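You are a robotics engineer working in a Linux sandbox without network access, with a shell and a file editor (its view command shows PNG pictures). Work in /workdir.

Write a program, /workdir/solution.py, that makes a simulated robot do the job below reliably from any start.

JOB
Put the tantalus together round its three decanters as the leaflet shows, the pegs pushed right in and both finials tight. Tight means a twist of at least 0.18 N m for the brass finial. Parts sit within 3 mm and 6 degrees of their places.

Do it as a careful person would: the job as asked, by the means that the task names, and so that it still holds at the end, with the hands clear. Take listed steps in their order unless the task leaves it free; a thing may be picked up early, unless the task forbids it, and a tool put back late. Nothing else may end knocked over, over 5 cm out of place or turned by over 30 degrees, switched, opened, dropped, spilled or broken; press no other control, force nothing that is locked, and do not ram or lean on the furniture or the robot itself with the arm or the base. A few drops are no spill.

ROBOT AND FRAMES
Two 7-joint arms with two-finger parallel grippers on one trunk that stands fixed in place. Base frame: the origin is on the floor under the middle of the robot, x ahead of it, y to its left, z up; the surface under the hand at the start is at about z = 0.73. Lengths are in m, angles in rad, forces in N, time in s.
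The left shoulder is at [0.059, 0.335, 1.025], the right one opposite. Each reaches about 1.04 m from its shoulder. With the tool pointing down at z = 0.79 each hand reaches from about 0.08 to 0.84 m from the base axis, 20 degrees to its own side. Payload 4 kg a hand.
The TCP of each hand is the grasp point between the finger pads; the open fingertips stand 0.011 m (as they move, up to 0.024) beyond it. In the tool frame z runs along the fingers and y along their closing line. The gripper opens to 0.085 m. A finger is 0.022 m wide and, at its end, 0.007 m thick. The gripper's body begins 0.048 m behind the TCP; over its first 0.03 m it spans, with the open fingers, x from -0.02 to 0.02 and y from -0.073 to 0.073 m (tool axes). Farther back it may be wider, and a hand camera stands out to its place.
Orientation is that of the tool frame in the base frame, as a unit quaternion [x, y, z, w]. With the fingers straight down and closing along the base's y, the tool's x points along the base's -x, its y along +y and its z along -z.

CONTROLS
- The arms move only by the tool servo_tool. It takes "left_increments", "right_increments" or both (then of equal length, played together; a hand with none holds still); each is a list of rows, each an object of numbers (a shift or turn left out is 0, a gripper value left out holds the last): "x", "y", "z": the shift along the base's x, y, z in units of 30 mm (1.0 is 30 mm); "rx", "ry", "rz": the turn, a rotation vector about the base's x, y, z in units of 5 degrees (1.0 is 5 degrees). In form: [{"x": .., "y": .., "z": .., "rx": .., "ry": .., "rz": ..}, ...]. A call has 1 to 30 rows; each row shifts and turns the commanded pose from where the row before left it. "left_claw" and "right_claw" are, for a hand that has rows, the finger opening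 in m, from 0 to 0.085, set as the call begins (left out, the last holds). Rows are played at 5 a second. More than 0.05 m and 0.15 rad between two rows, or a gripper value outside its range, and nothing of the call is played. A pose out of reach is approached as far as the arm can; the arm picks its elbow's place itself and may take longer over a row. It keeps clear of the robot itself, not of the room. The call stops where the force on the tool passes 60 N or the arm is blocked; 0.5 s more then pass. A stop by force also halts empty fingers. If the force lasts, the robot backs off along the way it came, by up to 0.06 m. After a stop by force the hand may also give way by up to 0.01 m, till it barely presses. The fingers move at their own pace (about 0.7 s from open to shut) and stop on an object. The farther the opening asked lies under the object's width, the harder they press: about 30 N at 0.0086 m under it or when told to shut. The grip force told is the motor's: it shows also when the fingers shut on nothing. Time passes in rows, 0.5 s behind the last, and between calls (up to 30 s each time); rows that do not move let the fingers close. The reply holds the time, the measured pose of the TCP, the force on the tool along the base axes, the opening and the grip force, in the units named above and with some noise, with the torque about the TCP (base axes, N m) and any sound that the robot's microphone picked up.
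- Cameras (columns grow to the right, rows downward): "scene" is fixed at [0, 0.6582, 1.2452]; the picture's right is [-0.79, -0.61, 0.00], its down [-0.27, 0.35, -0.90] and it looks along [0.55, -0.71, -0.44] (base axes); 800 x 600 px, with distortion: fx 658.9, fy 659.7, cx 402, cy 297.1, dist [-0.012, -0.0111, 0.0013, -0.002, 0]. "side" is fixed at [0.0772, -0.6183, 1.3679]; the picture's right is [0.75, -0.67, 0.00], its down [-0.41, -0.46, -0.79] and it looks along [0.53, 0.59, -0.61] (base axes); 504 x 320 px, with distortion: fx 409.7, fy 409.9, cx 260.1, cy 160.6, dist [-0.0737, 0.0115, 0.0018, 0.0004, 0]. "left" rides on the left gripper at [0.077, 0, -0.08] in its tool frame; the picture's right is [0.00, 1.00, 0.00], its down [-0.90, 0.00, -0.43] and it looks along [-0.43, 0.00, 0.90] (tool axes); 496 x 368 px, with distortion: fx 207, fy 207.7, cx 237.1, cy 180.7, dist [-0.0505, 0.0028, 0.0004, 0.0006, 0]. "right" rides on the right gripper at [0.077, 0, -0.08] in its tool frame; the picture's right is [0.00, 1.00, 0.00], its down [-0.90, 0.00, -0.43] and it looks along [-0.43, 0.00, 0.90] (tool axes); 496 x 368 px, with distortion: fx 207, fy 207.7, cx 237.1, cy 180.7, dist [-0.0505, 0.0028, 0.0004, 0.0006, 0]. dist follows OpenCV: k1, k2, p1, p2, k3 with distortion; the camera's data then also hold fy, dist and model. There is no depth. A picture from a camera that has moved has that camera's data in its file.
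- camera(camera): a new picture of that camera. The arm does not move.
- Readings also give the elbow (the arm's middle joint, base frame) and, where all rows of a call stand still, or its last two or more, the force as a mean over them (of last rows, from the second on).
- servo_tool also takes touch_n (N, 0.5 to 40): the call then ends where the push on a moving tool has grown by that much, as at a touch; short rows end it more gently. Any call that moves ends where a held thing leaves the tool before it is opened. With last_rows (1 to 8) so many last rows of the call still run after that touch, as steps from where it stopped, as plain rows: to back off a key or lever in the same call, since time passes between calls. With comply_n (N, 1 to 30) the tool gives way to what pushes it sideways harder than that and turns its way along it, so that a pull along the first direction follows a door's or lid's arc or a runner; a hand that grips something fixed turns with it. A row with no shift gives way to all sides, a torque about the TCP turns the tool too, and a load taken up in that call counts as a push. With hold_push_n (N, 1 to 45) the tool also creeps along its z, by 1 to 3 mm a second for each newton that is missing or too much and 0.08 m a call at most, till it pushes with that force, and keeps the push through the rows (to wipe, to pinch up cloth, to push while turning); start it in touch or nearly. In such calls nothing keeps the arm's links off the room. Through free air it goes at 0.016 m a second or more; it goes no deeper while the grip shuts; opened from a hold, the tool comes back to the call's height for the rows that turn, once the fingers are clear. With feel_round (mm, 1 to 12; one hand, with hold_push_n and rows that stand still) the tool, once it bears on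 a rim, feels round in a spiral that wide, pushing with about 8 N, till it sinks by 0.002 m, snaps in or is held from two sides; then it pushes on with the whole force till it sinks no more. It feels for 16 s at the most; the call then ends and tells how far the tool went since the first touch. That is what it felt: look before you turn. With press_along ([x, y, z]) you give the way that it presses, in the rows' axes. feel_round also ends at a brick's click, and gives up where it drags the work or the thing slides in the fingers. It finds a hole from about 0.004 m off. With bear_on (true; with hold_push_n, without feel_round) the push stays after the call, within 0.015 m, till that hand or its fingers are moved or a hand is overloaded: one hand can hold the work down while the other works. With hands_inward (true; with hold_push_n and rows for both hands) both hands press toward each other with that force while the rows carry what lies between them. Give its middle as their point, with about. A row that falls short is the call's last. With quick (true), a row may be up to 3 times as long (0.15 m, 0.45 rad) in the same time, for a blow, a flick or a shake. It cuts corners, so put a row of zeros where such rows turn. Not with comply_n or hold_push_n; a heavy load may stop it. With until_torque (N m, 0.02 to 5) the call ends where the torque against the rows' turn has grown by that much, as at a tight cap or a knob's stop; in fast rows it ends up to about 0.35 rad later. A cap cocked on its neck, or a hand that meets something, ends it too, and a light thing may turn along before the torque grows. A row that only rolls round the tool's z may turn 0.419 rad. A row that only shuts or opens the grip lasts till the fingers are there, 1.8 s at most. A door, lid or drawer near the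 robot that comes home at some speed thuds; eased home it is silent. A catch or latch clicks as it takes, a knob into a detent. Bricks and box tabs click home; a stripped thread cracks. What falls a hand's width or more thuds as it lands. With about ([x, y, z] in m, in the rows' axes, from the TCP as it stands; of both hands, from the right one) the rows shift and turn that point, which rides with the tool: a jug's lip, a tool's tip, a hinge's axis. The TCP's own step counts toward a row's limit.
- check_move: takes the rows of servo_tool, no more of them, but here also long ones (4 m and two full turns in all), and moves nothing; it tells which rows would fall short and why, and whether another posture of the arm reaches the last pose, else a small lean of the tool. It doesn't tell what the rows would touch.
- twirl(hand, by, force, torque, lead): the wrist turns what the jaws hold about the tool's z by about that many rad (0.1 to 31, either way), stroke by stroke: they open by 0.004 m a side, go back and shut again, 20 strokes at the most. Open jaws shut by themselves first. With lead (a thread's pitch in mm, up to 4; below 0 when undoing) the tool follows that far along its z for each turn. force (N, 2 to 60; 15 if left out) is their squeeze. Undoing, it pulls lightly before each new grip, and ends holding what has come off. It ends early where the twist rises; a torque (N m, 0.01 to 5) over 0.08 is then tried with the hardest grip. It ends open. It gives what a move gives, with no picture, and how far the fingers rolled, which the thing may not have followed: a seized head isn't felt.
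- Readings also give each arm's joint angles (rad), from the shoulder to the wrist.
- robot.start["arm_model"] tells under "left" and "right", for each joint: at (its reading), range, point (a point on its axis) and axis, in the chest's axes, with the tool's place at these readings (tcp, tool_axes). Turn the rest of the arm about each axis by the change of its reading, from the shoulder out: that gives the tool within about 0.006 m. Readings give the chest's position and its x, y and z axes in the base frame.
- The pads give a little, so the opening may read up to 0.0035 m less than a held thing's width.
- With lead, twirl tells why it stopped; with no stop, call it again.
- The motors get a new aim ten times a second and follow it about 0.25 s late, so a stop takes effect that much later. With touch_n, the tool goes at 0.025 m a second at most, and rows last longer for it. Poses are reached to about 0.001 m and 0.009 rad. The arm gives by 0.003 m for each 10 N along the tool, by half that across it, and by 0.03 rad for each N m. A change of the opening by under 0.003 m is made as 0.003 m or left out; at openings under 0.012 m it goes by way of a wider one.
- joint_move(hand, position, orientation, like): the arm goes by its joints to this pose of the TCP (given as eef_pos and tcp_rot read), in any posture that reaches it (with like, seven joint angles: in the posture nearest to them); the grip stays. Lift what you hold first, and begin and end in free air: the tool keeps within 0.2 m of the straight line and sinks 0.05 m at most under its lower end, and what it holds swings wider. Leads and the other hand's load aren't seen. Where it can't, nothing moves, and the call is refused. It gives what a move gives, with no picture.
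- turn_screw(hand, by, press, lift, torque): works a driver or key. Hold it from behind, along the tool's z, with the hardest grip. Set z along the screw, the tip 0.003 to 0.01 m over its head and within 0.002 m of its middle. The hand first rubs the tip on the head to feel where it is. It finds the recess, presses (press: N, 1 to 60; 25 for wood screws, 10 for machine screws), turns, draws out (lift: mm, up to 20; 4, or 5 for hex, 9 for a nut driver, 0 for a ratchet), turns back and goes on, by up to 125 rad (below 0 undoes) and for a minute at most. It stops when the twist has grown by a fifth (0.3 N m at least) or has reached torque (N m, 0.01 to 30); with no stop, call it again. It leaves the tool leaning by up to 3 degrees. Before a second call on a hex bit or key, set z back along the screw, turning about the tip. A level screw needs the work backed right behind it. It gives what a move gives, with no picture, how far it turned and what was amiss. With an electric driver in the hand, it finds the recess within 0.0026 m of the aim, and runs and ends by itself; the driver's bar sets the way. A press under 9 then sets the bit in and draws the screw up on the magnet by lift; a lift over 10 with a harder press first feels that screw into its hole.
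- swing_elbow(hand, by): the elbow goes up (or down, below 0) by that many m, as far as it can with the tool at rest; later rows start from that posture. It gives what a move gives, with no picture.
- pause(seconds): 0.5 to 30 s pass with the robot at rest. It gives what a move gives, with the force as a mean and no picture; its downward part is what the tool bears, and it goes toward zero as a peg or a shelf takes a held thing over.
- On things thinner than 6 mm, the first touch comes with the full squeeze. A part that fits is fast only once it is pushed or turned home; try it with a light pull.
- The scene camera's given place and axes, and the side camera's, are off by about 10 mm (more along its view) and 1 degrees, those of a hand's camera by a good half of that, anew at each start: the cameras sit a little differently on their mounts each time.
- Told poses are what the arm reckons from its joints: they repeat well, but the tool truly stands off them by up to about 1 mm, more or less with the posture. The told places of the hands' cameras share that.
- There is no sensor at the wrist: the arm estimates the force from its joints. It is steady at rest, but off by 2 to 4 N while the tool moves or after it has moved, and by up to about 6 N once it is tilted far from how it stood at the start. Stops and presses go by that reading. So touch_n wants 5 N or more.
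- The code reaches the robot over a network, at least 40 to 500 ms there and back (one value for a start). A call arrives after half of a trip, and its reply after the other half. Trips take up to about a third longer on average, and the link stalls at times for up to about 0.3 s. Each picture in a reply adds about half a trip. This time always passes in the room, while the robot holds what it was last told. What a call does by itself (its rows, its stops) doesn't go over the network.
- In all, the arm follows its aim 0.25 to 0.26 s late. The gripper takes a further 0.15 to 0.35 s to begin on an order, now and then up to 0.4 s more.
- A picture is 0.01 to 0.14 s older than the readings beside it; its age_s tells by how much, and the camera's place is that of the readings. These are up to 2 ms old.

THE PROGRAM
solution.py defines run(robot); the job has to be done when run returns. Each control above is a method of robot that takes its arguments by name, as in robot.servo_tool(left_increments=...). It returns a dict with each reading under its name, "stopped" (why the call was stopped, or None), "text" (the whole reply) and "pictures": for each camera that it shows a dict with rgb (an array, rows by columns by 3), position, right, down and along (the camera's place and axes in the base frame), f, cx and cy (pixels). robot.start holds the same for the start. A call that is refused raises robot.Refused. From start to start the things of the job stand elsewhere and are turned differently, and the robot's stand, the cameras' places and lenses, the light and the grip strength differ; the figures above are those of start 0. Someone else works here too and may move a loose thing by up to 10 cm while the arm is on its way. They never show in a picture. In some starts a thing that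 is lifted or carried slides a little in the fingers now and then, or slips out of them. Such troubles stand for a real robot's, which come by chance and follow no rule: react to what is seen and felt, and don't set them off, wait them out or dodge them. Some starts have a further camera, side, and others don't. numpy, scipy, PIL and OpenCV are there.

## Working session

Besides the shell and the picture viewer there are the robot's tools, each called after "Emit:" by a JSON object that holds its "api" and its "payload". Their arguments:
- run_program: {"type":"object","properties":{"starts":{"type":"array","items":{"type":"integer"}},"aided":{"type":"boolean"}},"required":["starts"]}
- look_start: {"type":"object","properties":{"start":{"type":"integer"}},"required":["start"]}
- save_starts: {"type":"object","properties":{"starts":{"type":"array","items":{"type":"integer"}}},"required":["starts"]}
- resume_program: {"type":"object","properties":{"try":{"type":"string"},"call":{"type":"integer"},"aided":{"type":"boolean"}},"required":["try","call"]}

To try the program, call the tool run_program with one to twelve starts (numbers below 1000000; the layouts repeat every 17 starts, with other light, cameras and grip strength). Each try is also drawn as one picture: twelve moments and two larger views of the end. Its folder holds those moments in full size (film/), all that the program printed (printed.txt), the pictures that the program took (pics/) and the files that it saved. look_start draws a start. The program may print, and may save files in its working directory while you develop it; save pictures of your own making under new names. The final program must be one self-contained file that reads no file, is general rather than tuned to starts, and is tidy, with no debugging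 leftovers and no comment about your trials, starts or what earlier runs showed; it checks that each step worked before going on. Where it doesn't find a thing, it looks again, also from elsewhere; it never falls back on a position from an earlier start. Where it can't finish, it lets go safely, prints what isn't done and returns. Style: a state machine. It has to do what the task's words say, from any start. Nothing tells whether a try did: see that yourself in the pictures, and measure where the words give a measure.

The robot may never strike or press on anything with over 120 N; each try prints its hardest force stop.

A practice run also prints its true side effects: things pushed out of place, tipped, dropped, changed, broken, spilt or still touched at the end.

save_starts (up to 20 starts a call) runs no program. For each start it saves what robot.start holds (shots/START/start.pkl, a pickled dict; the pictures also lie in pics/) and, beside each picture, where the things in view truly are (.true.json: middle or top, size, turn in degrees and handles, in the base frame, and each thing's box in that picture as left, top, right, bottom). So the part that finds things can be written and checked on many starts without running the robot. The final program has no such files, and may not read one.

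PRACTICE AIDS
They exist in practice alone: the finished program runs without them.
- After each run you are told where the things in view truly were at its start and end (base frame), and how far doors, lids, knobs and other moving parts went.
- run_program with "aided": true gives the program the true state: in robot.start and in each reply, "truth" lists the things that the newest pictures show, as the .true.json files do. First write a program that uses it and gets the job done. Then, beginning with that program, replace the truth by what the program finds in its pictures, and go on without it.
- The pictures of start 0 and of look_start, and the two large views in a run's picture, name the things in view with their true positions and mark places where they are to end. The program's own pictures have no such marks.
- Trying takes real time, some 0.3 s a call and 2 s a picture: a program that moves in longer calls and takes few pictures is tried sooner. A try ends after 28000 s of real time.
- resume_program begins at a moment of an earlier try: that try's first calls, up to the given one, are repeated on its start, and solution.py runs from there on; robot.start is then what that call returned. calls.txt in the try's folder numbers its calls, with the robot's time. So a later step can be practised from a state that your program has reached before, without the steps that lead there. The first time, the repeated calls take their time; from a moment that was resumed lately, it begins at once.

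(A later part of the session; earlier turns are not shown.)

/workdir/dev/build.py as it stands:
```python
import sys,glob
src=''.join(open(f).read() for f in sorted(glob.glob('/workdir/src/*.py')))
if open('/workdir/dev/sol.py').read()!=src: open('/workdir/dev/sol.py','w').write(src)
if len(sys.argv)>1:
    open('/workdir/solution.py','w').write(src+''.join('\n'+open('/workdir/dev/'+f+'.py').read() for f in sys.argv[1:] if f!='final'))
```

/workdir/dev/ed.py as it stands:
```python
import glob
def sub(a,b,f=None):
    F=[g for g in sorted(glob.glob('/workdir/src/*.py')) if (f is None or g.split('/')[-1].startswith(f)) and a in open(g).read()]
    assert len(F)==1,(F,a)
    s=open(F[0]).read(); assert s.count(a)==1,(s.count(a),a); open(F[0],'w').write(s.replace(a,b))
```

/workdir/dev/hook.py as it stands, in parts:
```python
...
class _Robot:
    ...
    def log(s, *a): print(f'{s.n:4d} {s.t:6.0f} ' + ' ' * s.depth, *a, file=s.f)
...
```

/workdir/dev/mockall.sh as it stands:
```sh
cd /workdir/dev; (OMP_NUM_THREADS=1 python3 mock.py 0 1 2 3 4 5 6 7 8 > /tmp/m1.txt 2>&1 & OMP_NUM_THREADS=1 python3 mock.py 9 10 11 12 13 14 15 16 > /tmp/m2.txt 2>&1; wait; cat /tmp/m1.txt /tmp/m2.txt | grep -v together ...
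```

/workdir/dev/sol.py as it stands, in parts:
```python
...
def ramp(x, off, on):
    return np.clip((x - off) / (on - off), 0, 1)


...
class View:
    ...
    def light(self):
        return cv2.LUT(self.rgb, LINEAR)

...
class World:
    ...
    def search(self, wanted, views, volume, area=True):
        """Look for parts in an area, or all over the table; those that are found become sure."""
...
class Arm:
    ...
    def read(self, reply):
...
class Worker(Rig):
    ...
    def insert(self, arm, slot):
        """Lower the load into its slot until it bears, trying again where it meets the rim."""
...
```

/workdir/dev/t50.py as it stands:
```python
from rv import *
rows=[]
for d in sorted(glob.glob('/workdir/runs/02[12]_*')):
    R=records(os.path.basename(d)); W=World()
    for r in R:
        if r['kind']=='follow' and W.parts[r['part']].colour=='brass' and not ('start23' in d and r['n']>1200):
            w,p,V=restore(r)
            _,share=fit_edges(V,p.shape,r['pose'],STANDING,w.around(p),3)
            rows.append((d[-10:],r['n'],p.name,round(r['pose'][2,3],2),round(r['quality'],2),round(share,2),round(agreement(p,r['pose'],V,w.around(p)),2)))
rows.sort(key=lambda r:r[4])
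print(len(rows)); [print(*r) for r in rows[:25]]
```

View /workdir/view/a.png

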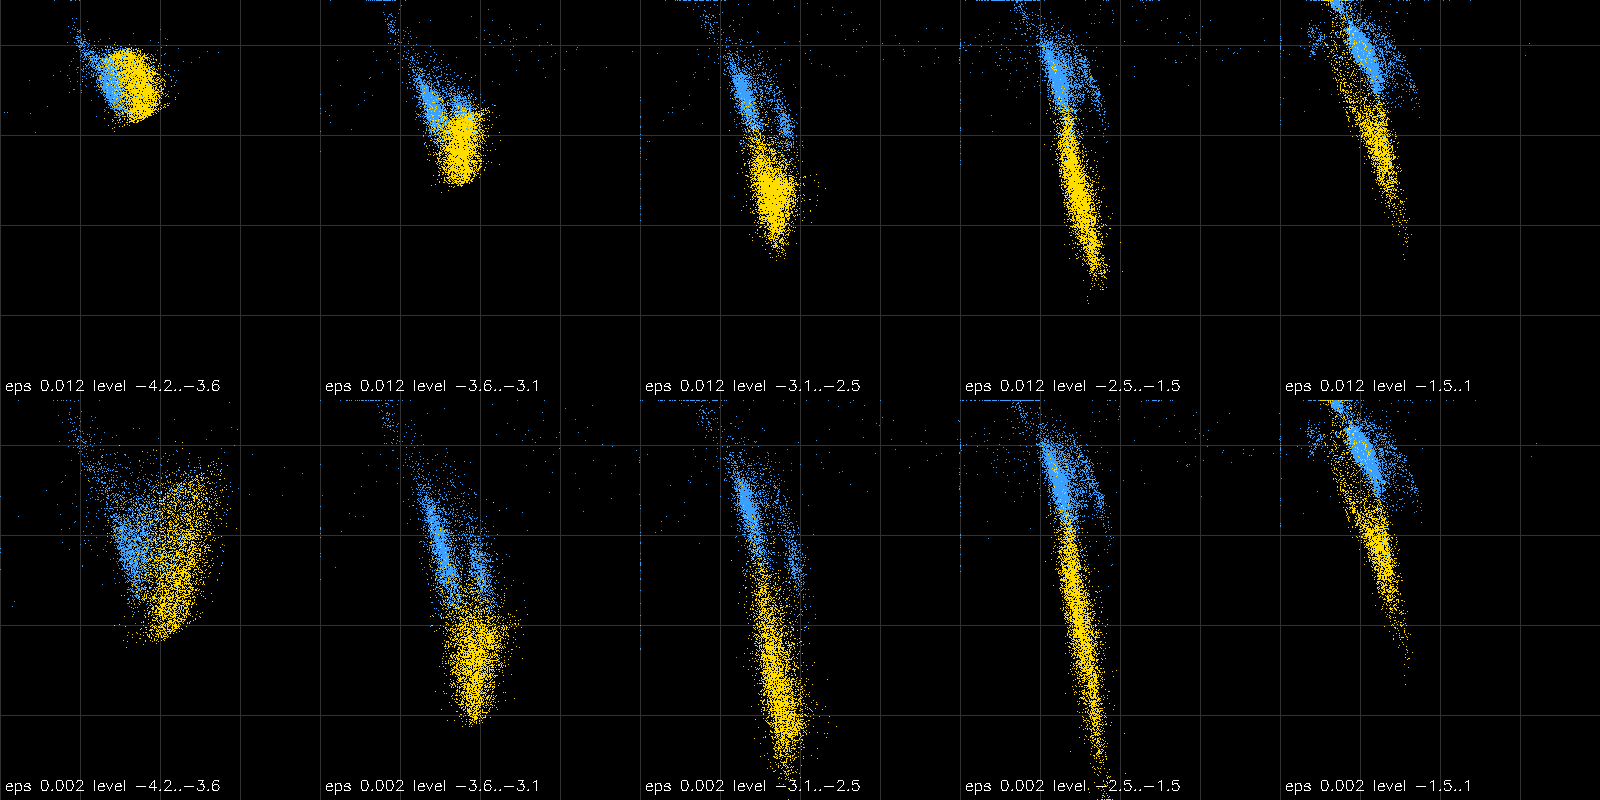

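```bash
cd /workdir/dev && cat > /tmp/e2.py <<'EOF'
from ed import sub
sub('''    r, g, b = np.moveaxis(np.log(cv2.GaussianBlur(light, (0, 0), 0.7) + 0.012), -1, 0)
''','''    light = np.moveaxis(cv2.GaussianBlur(light, (0, 0), 0.7), -1, 0)
    r, g, b = np.log(light + 0.012)
''')
sub('''    slope = np.hypot(*np.gradient(level))
''','''    dark_brass = ramp(np.log((light[1] + 0.002) / (light[2] + 0.002)), 1.5, 1.9)
    slope = np.hypot(*np.gradient(level))
''')
sub('''            ramp(yellow - 0.6 * red.clip(0), 0.15, 0.45) * ramp(red, -0.35, -0.15),''',
'''            ramp(yellow - 0.6 * red.clip(0), 0.15, 0.45).clip(dark_brass) * ramp(red, -0.35, -0.15),''')
EOF
PYTHONPATH=. python3 /tmp/e2.py; cd .. && python3 dev/build.py && cd dev && python3 t50.py | head -14; cat t10.py; (OMP_NUM_THREADS=1 python3 t10.py 0 1 2 3 4 5 6 7 8 > /tmp/s1.txt 2>&1 & OMP_NUM_THREADS=1 python3 t10.py 9 10 11 12 13 14 15 16 > /tmp/s2.txt 2>&1; wait); cat /tmp/s1.txt /tmp/s2.txt | cut -c1-250 | head -60
```

```text
432
22_start23 1172 finial 0.94 0.07 0.84 0.82
021_start5 1008 finial 0.94 0.24 0.85 0.58
021_start4 1055 finial 0.94 0.27 0.85 0.77
22_start18 957 finial 0.73 0.3 0.46 0.39
021_start2 922 finial 0.95 0.35 0.69 0.8
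021_start9 992 finial 0.94 0.35 0.76 0.83
22_start25 1114 peg 0.75 0.35 0.84 0.27
021_start4 1038 finial 0.98 0.37 0.7 0.79
021_start2 936 finial 0.94 0.38 0.69 0.81
021_start4 429 peg 0.75 0.38 0.52 0.86
021_start5 945 finial 0.95 0.39 0.89 0.78
021_start5 999 finial 0.98 0.39 0.81 0.69
22_start23 1157 finial 0.94 0.39 0.82 0.68
from util import *
verbose=len(sys.argv)>1
TB={}; Q={}
for n in map(int,sys.argv[1:]) if verbose else range(17):
    V,M,truth=surveydata(n,False); colourviews(V); t=time.time(); out=[]
    w=World(); W=[v for v in V if v.tag=='survey']; vol=Volume(W); w.note_table(*vol.table_top())
    pose=vol.candidates(w.plinth,PLINTH.rests[0],FLOOR.reshape(-1,3),1)[0]
    pose=PLINTH.like(pose,turn(-Z*np.pi/2))
    pose,q=w.refit(w.plinth,pose,W,12,mounts=list(M.values())); w.put(w.plinth,pose)
    print(n,'plinth',round(q,2),poseerr(w.plinth,pose,truth)[0],end=' ')
    w.search([w.fixtures[0],w.bar,*w.posts,*w.decanters],W,vol)
    pose,q=w.refit(w.plinth,pose,V,6,mounts=list(M.values())); w.put(w.plinth,pose)
    vol=Volume(V); w.search([p for p in w.parts if not p.sure],V,vol); print('t',round(time.time()-t,1))
    TB[n]=Volume(V).table_top()[0]|cv2.dilate(footprints([p for p in w.around() if p.shape is not LEAFLET]),np.ones((11,11)))
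    for p in w.parts:
        if not p.sure: print('    MISSING',p.name); continue
        pose,q=w.refit(p,p.pose,w.best_views(p,p.pose,V),5); w.put(p,pose); e=poseerr(p,pose,truth); Q.setdefault(p.name.split()[-1],[]).append(round(float(q),2))
        if verbose or e[1]>(2.5 if p.shape is not LEAFLET else 8): print('   ',p.name,e[0],round(q,2))
for k in Q: print(k,sorted(Q[k])[:4],np.median(Q[k]))
if 0: pickle.dump(TB,open('tables.pkl','wb'))
0 plinth 0.95 [-0.4  0.6 -0.1] 0.1 t 18.9
    plinth [ 0.1  0.3 -0.1] 0.1 0.94
    leaflet [ 4.  -1.9  0. ] 0.1 0.78
    rack [-0.2  0.2  0. ] 0.1 0.63
    peg rest [-0.2  0.3  0. ] 0.0 0.45
    bar [-0.4  0.6  0. ] 0.1 0.84
    post [-0.7  0.8  0. ] 0.3 0.88
    post [-0.8  0.9  0. ] 0.3 0.84
    green decanter [0.6 1.  0. ] 0.0 0.73
    red decanter [ 0.   0.4 -0. ] 0.0 0.77
    blue decanter [-0.6  0.4  0. ] 0.0 0.78
    green stopper [-0.5  0.3  0. ] 0.0 0.91
    red stopper [-0.6  0.4  0. ] 0.0 0.78
    blue stopper [-0.3  0.3  0. ] 0.0 0.79
    peg [0.4 0.3 1. ] 0.1 0.82
    peg [0.  0.7 0.7] 0.5 0.77
    finial [-0.5  0.6  0. ] 0.0 0.86
    finial [-1.   0.2  0. ] 0.0 0.83
1 plinth 0.9 [-0.5  0.5 -0.1] 0.1 t 18.0
    plinth [-0.1  0.4 -0.1] 0.1 0.94
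    leaflet [ 6.  -1.4  0. ] 0.1 0.7
    rack [0.4 0.5 0. ] 0.1 0.7
    peg rest [0.2 0.4 0. ] 0.1 0.5
    bar [0.1 0.3 0. ] 0.1 0.87
    post [ 0.1 -0.2  0. ] 0.2 0.91
    post [-0.4 -0.5  0. ] 0.4 0.91
    green decanter [ 0.8 -0.1  0. ] 0.0 0.86
    red decanter [ 0.4  0.4 -0. ] 0.0 0.82
    blue decanter [1.  0.1 0. ] 0.0 0.85
    green stopper [-0.2  0.8  0. ] 0.0 0.83
    red stopper [0.2 0.6 0. ] 0.0 0.77
    blue stopper [0.3 0.6 0. ] 0.0 0.85
    peg [1.2 0.4 1.4] 0.1 0.92
    peg [1.5 0.4 1.3] 0.1 0.88
    finial [ 0.5 -0.5  0. ] 0.0 0.8
    finial [0.5 0.2 0. ] 0.0 0.72
2 plinth 0.91 [-0.5  0.1 -0.1] 0.2 t 17.0
    plinth [-0.4  0.3 -0.1] 0.2 0.9
    leaflet [ 5.2 -7.7  0. ] 0.3 0.73
    rack [-0.5  0.   0. ] 0.0 0.63
    peg rest [-0.3  0.1  0. ] 0.1 0.44
    bar [0.1 0.4 0. ] 0.3 0.86
    post [-0.9 -0.8  0. ] 0.5 0.89
    post [ 0.3 -0.1  0. ] 0.4 0.89
    green decanter [-0.2  1.   0. ] 0.0 0.83
    red decanter [0.3 0.1 0. ] 0.0 0.81
    blue decanter [-0.5 -0.6 -0. ] 0.0 0.77
    green stopper [-0.3 -0.5  0. ] 0.0 0.81
    red stopper [-0.9  0.3  0. ] 0.0 0.78
    blue stopper [0.1 0.3 0. ] 0.0 0.76
    peg [ 0.6 -0.   1.4] 0.1 0.89
    peg [0.5 0.1 1.4] 0.2 0.88
    finial [-0.6 -0.3  0. ] 0.0 0.82
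    finial [-0.7 -0.9  0. ] 0.0 0.74
3 plinth 0.91 [ 0.6 -0.2 -0.1] 0.1 t 16.9
    plinth [ 1.  -0.3 -0.1] 0.0 0.81
    leaflet [ 7.6 -0.7  0. ] 0.1 0.62
    rack [-0.4  0.7  0. ] 0.1 0.68
    peg rest [-0.1  0.5  0. ] 0.1 0.33
    bar [2.1 1.1 0. ] 0.4 0.82
```

```bash
cd /workdir/dev && cat /tmp/s1.txt /tmp/s2.txt | python3 -c "
import sys,re
for l in sys.stdin:
    if l[0].isdigit(): n=l.split()[0]
    elif l[0]!=' ': print(l.strip())
    elif 'MISSING' in l: print(n,l.strip())
    else:
        e=max(abs(float(x)) for x in re.search(r'\[(.*?)\]',l)[1].split())
        if e>(10 if 'leaflet' in l else 2.5): print(n,l.strip())
"; python3 - <<'EOF'
import sys; sys.path.insert(0,'/workdir/dev')
s=open('/workdir/dev/t50.py').read().replace("rows.sort(key=lambda r:r[4])","rows.sort(key=lambda r:r[5]*min(1,1.5*r[6])**0.5)").replace('rows[:25]','rows[:12]')
exec(s)
EOF
```

```text
7 finial [3.9 1.1 0. ] 0.0 0.62
plinth [0.81, 0.87, 0.89, 0.9] 0.91
leaflet [0.62, 0.62, 0.66, 0.7] 0.73
rack [0.63, 0.63, 0.63, 0.63] 0.65
rest [0.33, 0.44, 0.44, 0.45] 0.5
bar [0.74, 0.82, 0.82, 0.83] 0.84
post [0.81, 0.82, 0.84, 0.85] 0.885
decanter [0.66, 0.71, 0.73, 0.74] 0.78
stopper [0.63, 0.65, 0.67, 0.73] 0.81
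peg [0.66, 0.71, 0.74, 0.77] 0.835
finial [0.62, 0.69, 0.72, 0.72] 0.805
plinth [0.85, 0.86, 0.88, 0.88] 0.89
leaflet [0.57, 0.6, 0.66, 0.67] 0.67
rack [0.51, 0.58, 0.59, 0.65] 0.655
rest [0.4, 0.46, 0.46, 0.49] 0.495
bar [0.59, 0.65, 0.68, 0.83] 0.835
post [0.75, 0.79, 0.81, 0.82] 0.89
decanter [0.68, 0.7, 0.71, 0.72] 0.79
stopper [0.66, 0.69, 0.73, 0.74] 0.81
peg [0.75, 0.77, 0.78, 0.8] 0.865
finial [0.62, 0.67, 0.67, 0.71] 0.765
432
22_start18 957 finial 0.73 0.3 0.46 0.39
21_start15 444 peg 0.75 0.4 0.54 0.44
21_start15 439 peg 0.75 0.5 0.56 0.43
22_start18 1062 peg 0.75 0.43 0.72 0.31
21_start15 434 peg 0.75 0.47 0.71 0.33
021_start4 1093 peg 0.75 0.44 0.84 0.24
021_start4 429 peg 0.75 0.38 0.52 0.86
22_start25 1114 peg 0.75 0.35 0.84 0.27
21_start15 416 peg 0.75 0.43 0.62 0.52
21_start15 1211 finial 0.75 0.56 0.56 0.95
21_start15 1200 finial 0.75 0.63 0.57 0.95
21_start15 468 peg 0.75 0.54 0.64 0.53
```

```bash
cd /workdir && time bash dev/mockall.sh
```

```text
== 0: sim 931 s, calls 220, cpu 22, leeway 0.01 barR* posR posR* posR stoR* stoR* pegL pegL decL decL decL stoR stoR stoL barR finL finR {}
== 1: sim 998 s, calls 233, cpu 29, leeway 0.03 barR* posR posR stoR* finR* pegL stoL* pegL decL decL decL stoR stoR stoL barR finR* finL finR {}
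== 2: sim 980 s, calls 232, cpu 26, leeway -0.08 barR* posR posR* posL decR* pegL stoR* finR* pegL decR decL decR stoR stoR stoR barR finR* finR finR {}
== 3: sim 993 s, calls 232, cpu 19, leeway 0.15 barR* posR posR* posL decR* decL* pegR pegL decR decL decL stoR stoL stoL barR finR finL* finR {}
== 4: sim 976 s, calls 227, cpu 18, leeway -0.01 barR* posR posR* posR pegL finR* pegL decL decL decL stoL stoR stoL barR finL* finL finR {}
== 5: sim 944 s, calls 219, cpu 16, leeway 0.03 barR* posR* posR posR stoR* stoR* pegL pegL decL decL decL stoR stoR stoR barR finL finR {}
== 6: sim 936 s, calls 217, cpu 16, leeway 0.08 barR* posR posR* posR stoR* pegL pegL decL decL decR stoR stoR stoR barR finR* finL finR {}
== 7: sim 871 s, calls 201, cpu 14, leeway -0.36 barR* posR posR* posR pegL pegL decL decL decL stoR stoR stoR barR finL finR {}
== 8: sim 936 s, calls 218, cpu 15, leeway 0.06 barR* posR posR* posR stoR* stoL* pegL pegL decL decL decL stoR stoR stoR barR finL finR {}
== 9: sim 950 s, calls 221, cpu 16, leeway -0.09 barR* posR posR* posL stoR* stoR* pegR pegL decL decL decL stoL stoR stoR barR finL finR {}
== 10: sim 945 s, calls 218, cpu 13, leeway -0.26 barR* posR posR* posR stoR* pegR stoR* pegL decL decL decL stoR stoL stoR barR finL finR {}
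== 11: sim 918 s, calls 210, cpu 14, leeway -0.01 barR* posR posR* posR pegL finR* pegL decL decL decR stoR stoR stoL barR finR finR {}
== 12: sim 988 s, calls 236, cpu 11, leeway 0.01 barR* posR posR* posL decR* stoR* pegL finL* pegL decR decL decL stoL stoL stoR barR finL finR* finR {}
== 13: sim 949 s, calls 222, cpu 19, leeway 0.01 barR* posR posR* posR stoR* pegR stoR* pegL decL decL decL stoR stoL stoR barR finL finR {}
== 14: sim 1009 s, calls 235, cpu 20, leeway -0.32 barR* posR posR* posR stoR* decL* stoR* pegR finR* pegL decL decL decL stoL stoR stoR barR finL finR {}
== 15: sim 961 s, calls 226, cpu 20, leeway -0.29 barR* posR posR* posR decR* pegL finR* finR* pegL decR decL decR stoR stoR stoR barR finR finR {}
== 16: sim 921 s, calls 213, cpu 22, leeway 0.02 barR* posR posR* posR stoR* pegL pegL decL decL decR stoR stoL stoL barR finL finR {}
real	2m56.389s
user	5m2.958s
sys	0m6.774s
```

```bash
cd /workdir && grep -c "dark_brass" src/b_vision.py && grep -c "def review" src/h_job.py && python3 dev/build.py hook && python3 -c "import solution" && cp -r src backup/src_023
ls runs | tail -3
```

```text
2
1
022_start23
022_start24
022_start25
```

Emit:
{"api": "run_program", "payload": {"starts": [27,28,29,30,33,37,40,22], "aided": true}}

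```text
start 27: the program ran to its end; ended at 2178 s after 1131 calls; force stops 0; side effects: none; picture: runs/023_start27/film.png
truly, at the start (base frame, m): tantalus plinth middle [0.62, -0.023, 0.747], turned -100.0 degrees; green decanter middle [0.793, 0.283, 0.797], turned 56.0 degrees; green stopper middle [0.481, -0.133, 0.756], turned -41.0 degrees; red decanter middle [0.562, 0.214, 0.797], turned 9.0 degrees; red stopper middle [0.453, 0.083, 0.756], turned 63.0 degrees; blue decanter middle [0.654, 0.281, 0.797], turned 61.0 degrees; blue stopper middle [0.558, 0.299, 0.756], turned -27.0 degrees; locking bar middle [0.759, 0.06, 0.759], turned -89.0 degrees; end post middle [0.657, -0.233, 0.753], turned 95.0 degrees; brass peg middle [0.485, 0.018, 0.746], turned 90.0 degrees; end post middle [0.713, -0.333, 0.753], turned 70.0 degrees; brass peg middle [0.485, -0.038, 0.746], turned 90.0 degrees; brass finial middle [0.468, -0.249, 0.743], turned 136.0 degrees; brass finial middle [0.479, -0.372, 0.743], turned -41.0 degrees
truly, at the end (base frame, m): tantalus plinth middle [0.614, -0.035, 0.747], turned -88.0 degrees; green decanter middle [0.612, 0.038, 0.817], turned 43.0 degrees; green stopper middle [0.612, 0.038, 0.893], turned -39.0 degrees; red decanter middle [0.614, -0.035, 0.817], turned 11.0 degrees; red stopper middle [0.614, -0.035, 0.893], turned 65.0 degrees; blue decanter middle [0.617, -0.106, 0.817], turned 63.0 degrees; blue stopper middle [0.618, -0.107, 0.893], turned -9.0 degrees; locking bar middle [0.615, -0.035, 0.952], turned 92.0 degrees; end post middle [0.609, 0.093, 0.843], turned 91.0 degrees; brass peg middle [0.59, 0.093, 0.749], turned 92.0 degrees; end post middle [0.619, -0.162, 0.843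], turned 91.0 degrees; brass peg middle [0.599, -0.163, 0.749], turned 91.0 degrees; brass finial middle [0.609, 0.093, 0.95], turned 122.0 degrees; brass finial middle [0.619, -0.162, 0.95], turned -46.0 degrees
posts: the post is not where it was
posts: the post is not where it was
pegs: the hands don't get at the peg
The tantalus is together.
time 2178 calls 1131 cpu 79 mem 217

start 28: the program ran to its end; ended at 847 s after 390 calls; force stops 0; side effects: none; picture: runs/023_start28/film.png
truly, at the start (base frame, m): tantalus plinth middle [0.636, -0.066, 0.747], turned -95.0 degrees; green decanter middle [0.802, 0.151, 0.797], turned 108.0 degrees; green stopper middle [0.764, 0.253, 0.756], turned 169.0 degrees; red decanter middle [0.587, 0.178, 0.797], turned 83.0 degrees; red stopper middle [0.467, -0.163, 0.756], turned 118.0 degrees; blue decanter middle [0.682, 0.153, 0.797], turned -54.0 degrees; blue stopper middle [0.539, 0.256, 0.756], turned -82.0 degrees; locking bar middle [0.762, -0.063, 0.759], turned -93.0 degrees; end post middle [0.641, -0.279, 0.753], turned 87.0 degrees; brass peg middle [0.485, -0.032, 0.746], turned 90.0 degrees; end post middle [0.654, -0.371, 0.753], turned 66.0 degrees; brass peg middle [0.485, -0.088, 0.746], turned 90.0 degrees; brass finial middle [0.465, -0.236, 0.743], turned 37.0 degrees; brass finial middle [0.509, -0.381, 0.743], turned -65.0 degrees; tantalus leaflet middle [0.922, -0.187, 0.863], turned -90.0 degrees
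truly, at the end (base frame, m): tantalus plinth middle [0.636, -0.066, 0.747], turned -95.0 degrees; green decanter middle [0.802, 0.151, 0.797], turned 108.0 degrees; green stopper middle [0.764, 0.253, 0.756], turned 169.0 degrees; red decanter middle [0.587, 0.178, 0.797], turned 83.0 degrees; red stopper middle [0.467, -0.163, 0.756], turned 118.0 degrees; blue decanter middle [0.682, 0.153, 0.797], turned -54.0 degrees; blue stopper middle [0.539, 0.256, 0.756], turned -82.0 degrees; locking bar middle [0.762, -0.063, 0.759], turned -93.0 degrees; end post middle [0.641, -0.279, 0.753], turned 87.0 degrees; brass peg middle [0.485, -0.032, 0.746], turned 90.0 degrees; end post middle [0.654, -0.371, 0.753], turned 66.0 degrees; brass peg middle [0.485, -0.088, 0.746], turned 90.0 degrees; brass finial middle [0.465, -0.236, 0.743], turned 37.0 degrees; brass finial middle [0.509, -0.381, 0.743], turned -65.0 degrees; top end middle [0.603, 0.715, 0.752], turned -90.0 degrees
make_room: the hands don't get at the bar
make_room: the hands don't get at the bar
make_room: the hands don't get at the bar
make_room: the hands don't get at the bar
make_room: the hands don't get at the bar
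make_room: the hands don't get at the bar
make_room: the hands don't get at the bar
make_room: the hands don't get at the bar
make_room: the hands don't get at the bar
make_room: the hands don't get at the bar
make_room: the hands don't get at the bar
Not done: 2 of the posts, 2 of the pegs, 3 of the decanters, 3 of the stoppers, 1 of the bar, 2 of the finials
time 846 calls 390 cpu 58 mem 234

start 29: the program ran to its end; ended at 195 s after 133 calls; force stops 0; side effects: none; picture: runs/023_start29/film.png
truly, at the start (base frame, m): tantalus plinth middle [0.493, -0.076, 0.747], turned -86.0 degrees; green decanter middle [0.636, 0.141, 0.797], turned -142.0 degrees; green stopper middle [0.299, -0.232, 0.756], turned -119.0 degrees; red decanter middle [0.401, 0.139, 0.797], turned 143.0 degrees; red stopper middle [0.394, 0.0, 0.756], turned -23.0 degrees; blue decanter middle [0.49, 0.169, 0.797], turned 94.0 degrees; blue stopper middle [0.269, 0.053, 0.756], turned -100.0 degrees; locking bar middle [0.593, -0.11, 0.759], turned -90.0 degrees; end post middle [0.495, -0.328, 0.753], turned 100.0 degrees; brass peg middle [0.335, -0.082, 0.746], turned 90.0 degrees; end post middle [0.492, -0.423, 0.753], turned 72.0 degrees; brass peg middle [0.335, -0.138, 0.746], turned 90.0 degrees; brass finial middle [0.365, -0.213, 0.743], turned 98.0 degrees; brass finial middle [0.303, -0.455, 0.743], turned 99.0 degrees; tantalus leaflet middle [0.769, -0.169, 0.863], turned -80.0 degrees
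truly, at the end (base frame, m): tantalus plinth middle [0.493, -0.076, 0.747], turned -86.0 degrees; green decanter middle [0.636, 0.141, 0.797], turned -142.0 degrees; green stopper middle [0.299, -0.232, 0.756], turned -119.0 degrees; red decanter middle [0.401, 0.139, 0.797], turned 143.0 degrees; red stopper middle [0.394, 0.0, 0.756], turned -23.0 degrees; blue decanter middle [0.49, 0.169, 0.797], turned 94.0 degrees; blue stopper middle [0.269, 0.053, 0.756], turned -100.0 degrees; locking bar middle [0.679, -0.484, 0.759], turned -165.0 degrees; end post middle [0.495, -0.328, 0.753], turned 100.0 degrees; brass peg middle [0.335, -0.082, 0.746], turned 90.0 degrees; end post middle [0.492, -0.423, 0.753], turned 72.0 degrees; brass peg middle [0.335, -0.138, 0.746], turned 90.0 degrees; brass finial middle [0.365, -0.213, 0.743], turned 98.0 degrees; brass finial middle [0.303, -0.455, 0.743], turned 99.0 degrees; red staff t-shirt middle [0.745, -0.673, 0.776], its own corners (two of the hem, then the upper outer ends) [[0.647, -0.631, 0.732], [0.678, -0.649, 0.731], [0.648, -0.713, 0.761], [0.649, -0.699, 0.734]], the middle of its top edge [0.803, -0.695, 0.809], 12% lying open; top end middle [0.453, 0.665, 0.752], turned -90.0 degrees
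make_room: stopped in row 22 (right hand): the arm was blocked; the commanded pose is now the measured one
recover: stopped in row 3 (right hand): the arm was blocked; the commanded pose is now the measured one
recover: stopped in row 3 (right hand): the arm was blocked; the commanded pose is now the measured one
recover: stopped in row 3 (right hand): the arm was blocked (forearm on something outside); the commanded pose is now the measured one
recover: stopped in row 4 (right hand): the arm was blocked (forearm on something outside); the commanded pose is now the measured one
recover: stopped in row 5 (right hand): the arm was blocked (forearm on something outside); the commanded pose is now the measured one
recover: stopped in row 3 (right hand): the arm was blocked; the commanded pose is now the measured one
recover: stopped in row 3 (right hand): the arm was blocked; the commanded pose is now the measured one
recover: stopped in row 3 (right hand): the arm was blocked (forearm on something outside); the commanded pose is now the measured one
recover: stopped in row 3 (right hand): the arm was blocked (forearm on something outside); the commanded pose is now the measured one
recover: stopped in row 4 (right hand): the arm was blocked (forearm on something outside); the commanded pose is now the measured one
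recover: stopped in row 5 (right hand): the arm was blocked (forearm on something outside); the commanded pose is now the measured one
giving up: stopped in row 4 (right hand): the arm was blocked (forearm on something outside); the commanded pose is now the measured one
Not done: 2 of the posts, 2 of the pegs, 3 of the decanters, 3 of the stoppers, 1 of the bar, 2 of the finials
time 195 calls 133 cpu 26 mem 238

start 30: the program ran to its end; ended at 2200 s after 1096 calls; force stops 0; side effects: none; picture: runs/023_start30/film.png
truly, at the start (base frame, m): tantalus plinth middle [0.623, 0.055, 0.747], turned -88.0 degrees; green decanter middle [0.754, 0.239, 0.797], turned -171.0 degrees; green stopper middle [0.528, -0.063, 0.756], turned 129.0 degrees; red decanter middle [0.548, 0.285, 0.797], turned 86.0 degrees; red stopper middle [0.552, 0.371, 0.756], turned 119.0 degrees; blue decanter middle [0.652, 0.321, 0.797], turned -42.0 degrees; blue stopper middle [0.524, 0.141, 0.756], turned 97.0 degrees; locking bar middle [0.765, 0.042, 0.759], turned -91.0 degrees; end post middle [0.711, -0.155, 0.753], turned 78.0 degrees; brass peg middle [0.485, 0.068, 0.746], turned 90.0 degrees; end post middle [0.625, -0.269, 0.753], turned 86.0 degrees; brass peg middle [0.485, 0.012, 0.746], turned 90.0 degrees; brass finial middle [0.56, -0.191, 0.743], turned 83.0 degrees; brass finial middle [0.432, -0.139, 0.743], turned 135.0 degrees
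truly, at the end (base frame, m): tantalus plinth middle [0.602, 0.02, 0.747], turned -84.0 degrees; green decanter middle [0.595, 0.093, 0.817], turned -165.0 degrees; green stopper middle [0.596, 0.093, 0.893], turned 118.0 degrees; red decanter middle [0.601, 0.02, 0.817], turned 92.0 degrees; red stopper middle [0.601, 0.02, 0.893], turned 124.0 degrees; blue decanter middle [0.61, -0.051, 0.817], turned -35.0 degrees; blue stopper middle [0.61, -0.051, 0.893], turned 29.0 degrees; locking bar middle [0.603, 0.021, 0.952], turned -84.0 degrees; end post middle [0.589, 0.147, 0.842], turned 95.0 degrees; brass peg middle [0.569, 0.146, 0.749], turned 95.0 degrees; end post middle [0.615, -0.107, 0.842], turned 95.0 degrees; brass peg middle [0.595, -0.109, 0.749], turned 95.0 degrees; brass finial middle [0.615, -0.107, 0.95], turned 43.0 degrees; brass finial middle [0.589, 0.147, 0.95], turned 125.0 degrees
make_room: the bar is not where it was
pegs: the other hand does not get behind the plinth
The tantalus is together.
time 2200 calls 1096 cpu 76 mem 225

start 33: the program ran to its end; ended at 2377 s after 1058 calls; force stops 0; side effects: none; picture: runs/023_start33/film.png
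truly, at the start (base frame, m): tantalus plinth middle [0.615, -0.058, 0.747], turned -91.0 degrees; green decanter middle [0.854, 0.224, 0.797], turned -128.0 degrees; green stopper middle [0.788, 0.132, 0.756], turned -148.0 degrees; red decanter middle [0.556, 0.18, 0.797], turned 83.0 degrees; red stopper middle [0.759, 0.208, 0.756], turned -39.0 degrees; blue decanter middle [0.668, 0.166, 0.797], turned -124.0 degrees; blue stopper middle [0.448, 0.024, 0.756], turned -30.0 degrees; locking bar middle [0.772, -0.065, 0.759], turned -78.0 degrees; end post middle [0.561, -0.248, 0.753], turned 92.0 degrees; brass peg middle [0.485, -0.032, 0.746], turned 90.0 degrees; end post middle [0.733, -0.366, 0.753], turned 112.0 degrees; brass peg middle [0.485, -0.088, 0.746], turned 90.0 degrees; brass finial middle [0.441, -0.173, 0.743], turned 28.0 degrees; brass finial middle [0.431, -0.335, 0.743], turned 48.0 degrees
truly, at the end (base frame, m): tantalus plinth middle [0.584, -0.088, 0.747], turned -91.0 degrees; green decanter middle [0.586, -0.016, 0.817], turned -131.0 degrees; green stopper middle [0.586, -0.016, 0.893], turned 155.0 degrees; red decanter middle [0.583, -0.088, 0.817], turned 67.0 degrees; red stopper middle [0.583, -0.088, 0.893], turned -39.0 degrees; blue decanter middle [0.582, -0.159, 0.817], turned -126.0 degrees; blue stopper middle [0.583, -0.159, 0.893], turned -25.0 degrees; locking bar middle [0.584, -0.088, 0.952], turned 89.0 degrees; end post middle [0.586, 0.04, 0.842], turned 88.0 degrees; brass peg middle [0.567, 0.041, 0.749], turned 88.0 degrees; end post middle [0.58, -0.216, 0.842], turned 88.0 degrees; brass peg middle [0.561, -0.215, 0.749], turned 88.0 degrees; brass finial middle [0.586, 0.04, 0.95], turned 9.0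 degrees; brass finial middle [0.58, -0.216, 0.95], turned 29.0 degrees; top end middle [0.603, 0.715, 0.752], turned -90.0 degrees
decanters: the blue decanter slipped out of the fingers
decanters: the blue decanter does not sit right
The tantalus is together.
time 2377 calls 1058 cpu 74 mem 235

start 37: the program ran to its end; ended at 625 s after 391 calls; force stops 0; side effects: none; picture: runs/023_start37/film.png
truly, at the start (base frame, m): tantalus plinth middle [0.525, -0.08, 0.747], turned -92.0 degrees; green decanter middle [0.731, 0.13, 0.797], turned 108.0 degrees; green stopper middle [0.308, 0.171, 0.756], turned -114.0 degrees; red decanter middle [0.459, 0.15, 0.797], turned 112.0 degrees; red stopper middle [0.573, 0.235, 0.756], turned 173.0 degrees; blue decanter middle [0.63, 0.147, 0.797], turned 25.0 degrees; blue stopper middle [0.51, 0.266, 0.756], turned -32.0 degrees; locking bar middle [0.677, -0.079, 0.759], turned -83.0 degrees; end post middle [0.576, -0.278, 0.753], turned 95.0 degrees; brass peg middle [0.385, -0.032, 0.746], turned 90.0 degrees; end post middle [0.5, -0.379, 0.753], turned 94.0 degrees; brass peg middle [0.385, -0.088, 0.746], turned 90.0 degrees; brass finial middle [0.356, -0.248, 0.743], turned 165.0 degrees; brass finial middle [0.426, -0.285, 0.743], turned 67.0 degrees
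truly, at the end (base frame, m): tantalus plinth middle [0.525, -0.08, 0.747], turned -92.0 degrees; green decanter middle [0.731, 0.13, 0.797], turned 108.0 degrees; green stopper middle [0.308, 0.171, 0.756], turned -114.0 degrees; red decanter middle [0.459, 0.15, 0.797], turned 112.0 degrees; red stopper middle [0.573, 0.235, 0.756], turned 173.0 degrees; blue decanter middle [0.63, 0.147, 0.797], turned 25.0 degrees; blue stopper middle [0.51, 0.266, 0.756], turned -32.0 degrees; locking bar middle [0.677, -0.079, 0.759], turned -83.0 degrees; end post middle [0.576, -0.278, 0.753], turned 95.0 degrees; brass peg middle [0.385, -0.032, 0.746], turned 90.0 degrees; end post middle [0.5, -0.379, 0.753], turned 94.0 degrees; brass peg middle [0.385, -0.088, 0.746], turned 90.0 degrees; brass finial middle [0.356, -0.248, 0.743], turned 165.0 degrees; brass finial middle [0.426, -0.285, 0.743], turned 67.0 degrees; top end middle [0.503, 0.715, 0.752], turned -90.0 degrees
make_room: the hands don't get at the bar
make_room: the hands don't get at the bar
make_room: the hands don't get at the bar
make_room: the hands don't get at the bar
make_room: the hands don't get at the bar
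make_room: the hands don't get at the bar
make_room: the hands don't get at the bar
make_room: the hands don't get at the bar
make_room: the hands don't get at the bar
make_room: the hands don't get at the bar
make_room: the hands don't get at the bar
Not done: 2 of the posts, 2 of the pegs, 3 of the decanters, 3 of the stoppers, 1 of the bar, 2 of the finials
time 624 calls 391 cpu 56 mem 249

start 40: the program ran to its end; ended at 2164 s after 1125 calls; force stops 0; side effects: none; picture: runs/023_start40/film.png
truly, at the start (base frame, m): tantalus plinth middle [0.694, -0.074, 0.747], turned -95.0 degrees; green decanter middle [0.838, 0.151, 0.797], turned 3.0 degrees; green stopper middle [0.567, 0.028, 0.756], turned 137.0 degrees; red decanter middle [0.596, 0.211, 0.797], turned 145.0 degrees; red stopper middle [0.459, 0.238, 0.756], turned 116.0 degrees; blue decanter middle [0.723, 0.169, 0.797], turned 95.0 degrees; blue stopper middle [0.593, 0.134, 0.756], turned -86.0 degrees; locking bar middle [0.825, -0.053, 0.759], turned -103.0 degrees; end post middle [0.732, -0.276, 0.753], turned 90.0 degrees; brass peg middle [0.535, -0.032, 0.746], turned 90.0 degrees; end post middle [0.714, -0.368, 0.753], turned 96.0 degrees; brass peg middle [0.535, -0.088, 0.746], turned 90.0 degrees; brass finial middle [0.538, -0.291, 0.743], turned -63.0 degrees; brass finial middle [0.519, -0.386, 0.743], turned 177.0 degrees
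truly, at the end (base frame, m): tantalus plinth middle [0.625, -0.088, 0.747], turned -88.0 degrees; green decanter middle [0.623, -0.016, 0.817], turned 31.0 degrees; green stopper middle [0.623, -0.017, 0.893], turned 121.0 degrees; red decanter middle [0.626, -0.088, 0.817], turned 132.0 degrees; red stopper middle [0.626, -0.088, 0.893], turned 116.0 degrees; blue decanter middle [0.629, -0.16, 0.817], turned 97.0 degrees; blue stopper middle [0.629, -0.16, 0.893], turned -111.0 degrees; locking bar middle [0.626, -0.089, 0.952], turned -88.0 degrees; end post middle [0.62, 0.04, 0.842], turned 92.0 degrees; brass peg middle [0.6, 0.039, 0.749], turned 92.0 degrees; end post middle [0.63, -0.216, 0.842], turned 92.0 degrees; brass peg middle [0.61, -0.216, 0.749], turned 92.0 degrees; brass finial middle [0.62, 0.04, 0.95], turned -79.0 degrees; brass finial middle [0.63, -0.216, 0.95], turned 159.0 degrees
decanters: the green decanter slipped out of the fingers
bar: the bar slipped out of the fingers
The tantalus is together.
time 2164 calls 1125 cpu 95 mem 208

start 22: the program ran to its end; ended at 1074 s after 617 calls; force stops 0; side effects: none; picture: runs/023_start22/film.png
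truly, at the start (base frame, m): tantalus plinth middle [0.664, -0.071, 0.747], turned -90.0 degrees; green decanter middle [0.715, 0.146, 0.797], turned 8.0 degrees; green stopper middle [0.542, 0.039, 0.756], turned -131.0 degrees; red decanter middle [0.599, 0.237, 0.797], turned 122.0 degrees; red stopper middle [0.589, 0.137, 0.756], turned 46.0 degrees; blue decanter middle [0.775, 0.23, 0.797], turned 95.0 degrees; blue stopper middle [0.476, 0.032, 0.756], turned 112.0 degrees; locking bar middle [0.78, -0.089, 0.759], turned -87.0 degrees; end post middle [0.715, -0.282, 0.753], turned 96.0 degrees; brass peg middle [0.535, -0.032, 0.746], turned 90.0 degrees; end post middle [0.675, -0.376, 0.753], turned 95.0 degrees; brass peg middle [0.535, -0.088, 0.746], turned 90.0 degrees; brass finial middle [0.481, -0.182, 0.743], turned 59.0 degrees; brass finial middle [0.533, -0.351, 0.743], turned -12.0 degrees
truly, at the end (base frame, m): tantalus plinth middle [0.664, -0.071, 0.747], turned -90.0 degrees; green decanter middle [0.715, 0.146, 0.797], turned 8.0 degrees; green stopper middle [0.542, 0.039, 0.756], turned -131.0 degrees; red decanter middle [0.599, 0.237, 0.797], turned 122.0 degrees; red stopper middle [0.589, 0.137, 0.756], turned 46.0 degrees; blue decanter middle [0.775, 0.23, 0.797], turned 95.0 degrees; blue stopper middle [0.476, 0.032, 0.756], turned 112.0 degrees; locking bar middle [0.78, -0.089, 0.759], turned -87.0 degrees; end post middle [0.715, -0.282, 0.753], turned 96.0 degrees; brass peg middle [0.535, -0.032, 0.746], turned 90.0 degrees; end post middle [0.675, -0.376, 0.753], turned 95.0 degrees; brass peg middle [0.535, -0.088, 0.746], turned 90.0 degrees; brass finial middle [0.481, -0.182, 0.743], turned 59.0 degrees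; brass finial middle [0.533, -0.351, 0.743], turned -12.0 degrees
survey: not found: peg, peg, finial
survey: not found: peg
make_room: the hands don't get at the bar
make_room: the hands don't get at the bar
make_room: the hands don't get at the bar
make_room: the hands don't get at the bar
make_room: the hands don't get at the bar
make_room: the hands don't get at the bar
make_room: the hands don't get at the bar
make_room: the hands don't get at the bar
make_room: the hands don't get at the bar
make_room: the hands don't get at the bar
make_room: the hands don't get at the bar
Not done: 2 of the posts, 2 of the pegs, 3 of the decanters, 3 of the stoppers, 1 of the bar, 2 of the finials
time 1074 calls 617 cpu 80 mem 209
```

```bash
cd /workdir && for s in 28 37 22; do echo "== $s"; grep -n -m1 -B19 "MAKE_ROOM" runs/023_start$s/log.txt | cut -c1-130 | grep -v "stopper\|decanter"; grep -m1 -A8 "MAKE_ROOM" runs/023_start$s/log.txt | cut -c1-260; done; echo == 29; grep -m1 -B21 -A25 "MAKE_ROOM" runs/023_start29/log.txt | cut -c1-220
```

```text
== 28
35-      plinth True [635.8 -65.7 746.9] err [-0.2  0.3 -0.1] tilt 0/0 yaw -94.7/-95.0
36-      leaflet True [ 924.7 -189.4  863. ] err [ 2.7 -2.4  0. ] tilt 36/0
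37-      rack True [463.5 156.5 742.8] 
38-      peg rest True [487.9 -58.3 738.9] 
39-      bar True [761.5 -63.  757.7] err [-0.5 -0.   0. ] tilt 0/0 yaw 86.6/-93.0
40-      post True [ 640.3 -279.   753. ] err [-0.7 -0.   0. ] tilt 90/90
41-      post True [ 652.8 -370.5  753. ] err [-1.2  0.5  0. ] tilt 90/90
48-      peg True [484.7 -30.  746.3] err [-0.3  2.   0.3] tilt 90/90
49-      peg True [485.6 -86.4 746.6] err [0.6 1.6 0.6] tilt 90/90
50-      finial True [ 463.9 -236.1  743. ] err [-1.1 -0.1  0. ] tilt 0/0
51-      finial True [ 508.  -380.5  743. ] err [-1.   0.5  0. ] tilt 0/0
52-  73    134  REVIEW cpu 22
53-  73    134  SEEK cpu 22
54:  73    134  MAKE_ROOM cpu 22
  73    134  MAKE_ROOM cpu 22
  73    134   SETBACK the hands don't get at the bar
  73    134  RECOVER cpu 23
  77    158   go l [ 430  470 1050    0    0   80] n2 7s twist 67/60 bend 1.32 q [-0.789, 0.26, -0.548, 1.585, 0.136, 1.333, 1.97]
  77    158  REVIEW cpu 23
  77    158  SEEK cpu 23
  77    158   look_round 
  79    163    go r [696 -25 893   0 -25 330] n2 5s twist 279/285 bend 1.11 q [0.518, 0.963, -0.251, 0.935, 0.67, 1.157, 1.731]
  83    174    go r [ 723 -130  893    0  -25   60] n3 12s twist 73/65 bend 0.92 q [0.269, 0.859, 0.271, 1.145, -0.682, 0.988, -1.869]
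== 37
36-      plinth True [525.3 -80.1 746.9] err [ 0.3 -0.1 -0.1] tilt 0/0 yaw -92.0/-92.0
37-      leaflet True [ 845.8 -176.9  863. ] err [ 1.8 -1.9  0. ] tilt 36/0
38-      rack True [363.  155.7 742.8] 
39-      peg rest True [388.1 -59.9 738.9] 
40-      bar True [677.5 -79.8 757.7] err [ 0.5 -0.8  0. ] tilt 0/0 yaw 97.4/-83.0
41-      post True [ 499.1 -379.9  753. ] err [-0.9 -0.9  0. ] tilt 90/90
42-      post True [ 575.7 -278.2  753. ] err [-0.3 -0.2  0. ] tilt 90/90
49-      peg True [385.4 -31.2 746.7] err [0.4 0.8 0.7] tilt 90/90
50-      peg True [385.6 -87.6 746.8] err [0.6 0.4 0.8] tilt 90/90
51-      finial True [ 425.5 -285.8  743. ] err [-0.5 -0.8  0. ] tilt 0/0
52-      finial True [ 356.  -249.1  743. ] err [ 0.  -1.1  0. ] tilt 0/0
53-  74    103  REVIEW cpu 21
54-  74    103  SEEK cpu 21
55:  74    103  MAKE_ROOM cpu 21
  74    103  MAKE_ROOM cpu 21
  74    103   SETBACK the hands don't get at the bar
  74    103  RECOVER cpu 22
  77    120   SWING left [1.11, 0.88, 0.73, 1.21, -0.58, 1.25, -1.44] -> [0.89, 0.81, 0.26, 1.2, -0.21, 1.16, -1.67] elbow [0.257, 0.096, 1.314] None
  79    125   go l [ 429  471 1049    0    0   80] n2 5s twist 64/60 bend 1.32 q [-0.649, 0.239, -0.353, 1.592, 0.079, 1.326, 2.028]
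  79    125  REVIEW cpu 22
  79    125  SEEK cpu 22
  79    125   look_round 
  81    129    go r [611 -41 892   0 -25 330] n2 4s twist 262/274 bend 0.96 q [0.438, 0.819, -0.461, 1.314, 0.867, 1.101, 1.438]
== 22
118- 241    384   SETBACK not found: peg
119- 241    384  RECOVER cpu 39
120- 245    392   go r [ 430 -470 1050    0    0  280] n2 3s twist 295/300 bend 1.33 q [-0.674, 0.244, -0.398, 1.585, 0.101, 1.332
121- 245    392  REVIEW cpu 39
122- 245    392  SEEK cpu 39
123- 245    392   look_round 
124- 247    395    go r [ 456 -207  910    0    0  330] n2 3s twist 294/312 bend 0.92 q [-0.148, 0.489, -0.632, 1.805, 0.34, 0.962
125- 249    397    SWING right [-0.15, 0.49, -0.63, 1.8, 0.34, 0.96, 1.99] -> [-0.09, 0.47, -0.55, 1.81, 0.29, 0.95, 2.04] elbow [
126- 252    404    go r [ 456 -207  910    0    0  120] n2 8s twist 114/102 bend 0.91 q [0.567, 0.414, 0.37, 1.834, -0.185, 0.927,
127- 255    407    go r [ 456 -207  910    0    0  150] n2 2s twist 140/132 bend 0.92 q [0.473, 0.408, 0.239, 1.827, -0.117, 0.922
128- 258    411    go r [ 456 -207  910    0    0  240] n2 4s twist 219/222 bend 0.91 q [0.188, 0.41, -0.15, 1.824, 0.077, 0.908, 
129- 259    411    -> 4 views
130- 259    411   look_round 
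131- 261    417    go r [537 -21 816   0   0 330] n2 6s twist 279/297 bend 0.97 q [0.316, 0.904, -0.499, 1.33, 0.456, 1.026, 1.728
132- 265    425    go r [537 -21 816   0   0 120] n2 8s twist 103/87 bend 0.97 q [0.799, 0.862, 0.428, 1.356, -0.382, 1.009, -1.34
133- 268    427    go r [538 -21 816   0   0 150] n2 3s twist 129/117 bend 0.96 q [0.738, 0.845, 0.312, 1.36, -0.283, 0.979, -0.89
134- 271    431    go r [538 -21 816   0   0 240] n2 4s twist 203/206 bend 0.96 q [0.522, 0.838, -0.096, 1.353, 0.094, 0.951, 0.40
135- 272    431    -> 4 views
136- 272    431  SEEK cpu 41
137: 272    431  MAKE_ROOM cpu 41
 272    431  MAKE_ROOM cpu 41
 272    431   SETBACK the hands don't get at the bar
 272    431  RECOVER cpu 42
 276    440   go r [ 430 -470 1050    0    0  280] n2 4s twist 298/300 bend 1.33 q [-0.524, 0.229, -0.201, 1.59, 0.047, 1.332, 2.068]
 276    440  REVIEW cpu 42
 276    440  SEEK cpu 42
 276    440   look_round 
 278    444    go r [715 -51 893   0 -25 330] n2 4s twist 282/287 bend 1.09 q [0.463, 0.965, -0.258, 0.929, 0.665, 1.141, 1.777]
 282    454    go r [ 742 -156  893    0  -25   60] n3 10s twist 73/66 bend 0.96 q [0.211, 0.892, 0.257, 1.072, -0.663, 1.026, -1.864]
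== 29
  73    105    -> 4 views
  73    105   -> 
      plinth True [493.4 -77.1 746.9] err [ 0.4 -1.1 -0.1] tilt 0/0 yaw -85.8/-86.0
      leaflet True [ 771.1 -170.9  863. ] err [ 2.1 -1.9  0. ] tilt 36/0
      rack True [313.1 104.5 742.8] 
      peg rest True [ 338.4 -110.5  738.9] 
      bar True [ 593.5 -110.4  757.7] err [ 0.5 -0.4  0. ] tilt 0/0 yaw 90.0/-90.0
      post True [ 492.1 -423.8  753. ] err [ 0.1 -0.8  0. ] tilt 90/90
      post True [ 494.9 -328.9  753. ] err [-0.1 -0.9  0. ] tilt 90/90
      green decanter True [637.1 140.3 797. ] err [ 1.1 -0.7 -0. ] tilt 0/0
      red decanter True [400.5 138.4 797. ] err [-0.5 -0.6 -0. ] tilt 0/0
      blue decanter True [490.4 168.5 797. ] err [ 0.4 -0.5 -0. ] tilt 0/0
      green stopper True [ 298.5 -233.4  756. ] err [-0.5 -1.4  0. ] tilt 0/0
      red stopper True [393.9  -0.9 756. ] err [-0.1 -0.9  0. ] tilt 0/0
      blue stopper True [269.1  52.6 756. ] err [ 0.1 -0.4  0. ] tilt 0/0
      peg True [336.2 -82.5 747.3] err [ 1.2 -0.5  1.3] tilt 90/90
      peg True [ 335.9 -138.8  746.9] err [ 0.9 -0.8  0.9] tilt 90/90
      finial True [ 364.6 -213.7  743. ] err [-0.4 -0.7  0. ] tilt 0/0
      finial True [ 303.2 -455.2  743. ] err [ 0.2 -0.2  0. ] tilt 0/0
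  73    105  REVIEW cpu 24
  73    105  SEEK cpu 24
  73    105  MAKE_ROOM cpu 24
  75    125   go l [ 428  471 1050    0    0   80] n2 20s twist 62/60 bend 1.32 q [-0.531, 0.218, -0.204, 1.602, 0.047, 1.319, 2.065]
  76    125   take bar right [ 594. -110.  790.    0.    0.  270.] -> [ 700. -465.  790.    0.    0.  150.] stop
  78    129    go r [ 594 -110  845    0    0  270] n2 4s twist 244/247 bend 1.05 q [0.328, 0.822, -0.119, 1.281, 0.103, 1.047, 1.11]
  79    129    fit bar q 0.68 x1 d [-0.6 -0.4  0.   0.   0.   0.2] err [-0.  -0.8  0. ] tilt 0/0 yaw 90.2/-90.0
  85    137    fit bar q 0.67 x2 d [-0.   0.1  0.   0.   0.  -0. ] err [-0.1 -0.7  0. ] tilt 0/0 yaw 90.2/-90.0
  91    146    -> w 11.5 F [ 0.5 -0.  -3.4]
  93    151   STOPPED stopped in row 22 (right hand): the arm was blocked; the commanded pose is now the measured one
  93    151   SETBACK stopped in row 22 (right hand): the arm was blocked; the commanded pose is now the measured one
  93    151  RECOVER cpu 26
  94    153   put_anywhere 
  96    154    STOPPED stopped in row 3 (right hand): the arm was blocked; the commanded pose is now the measured one
  96    154   SETBACK stopped in row 3 (right hand): the arm was blocked; the commanded pose is now the measured one
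  96    154  RECOVER cpu 26
  97    156   put_anywhere 
  99    157    STOPPED stopped in row 3 (right hand): the arm was blocked; the commanded pose is now the measured one
  99    157   SETBACK stopped in row 3 (right hand): the arm was blocked; the commanded pose is now the measured one
  99    157  RECOVER cpu 26
 100    159   put_anywhere 
 102    160    STOPPED stopped in row 3 (right hand): the arm was blocked (forearm on something outside); the commanded pose is now the measured one
 102    160   SETBACK stopped in row 3 (right hand): the arm was blocked (forearm on something outside); the commanded pose is now the measured one
 102    160  RECOVER cpu 26
 103    162   put_anywhere 
 105    164    STOPPED stopped in row 4 (right hand): the arm was blocked (forearm on something outside); the commanded pose is now the measured one
 105    164   SETBACK stopped in row 4 (right hand): the arm was blocked (forearm on something outside); the commanded pose is now the measured one
 105    164  RECOVER cpu 26
```

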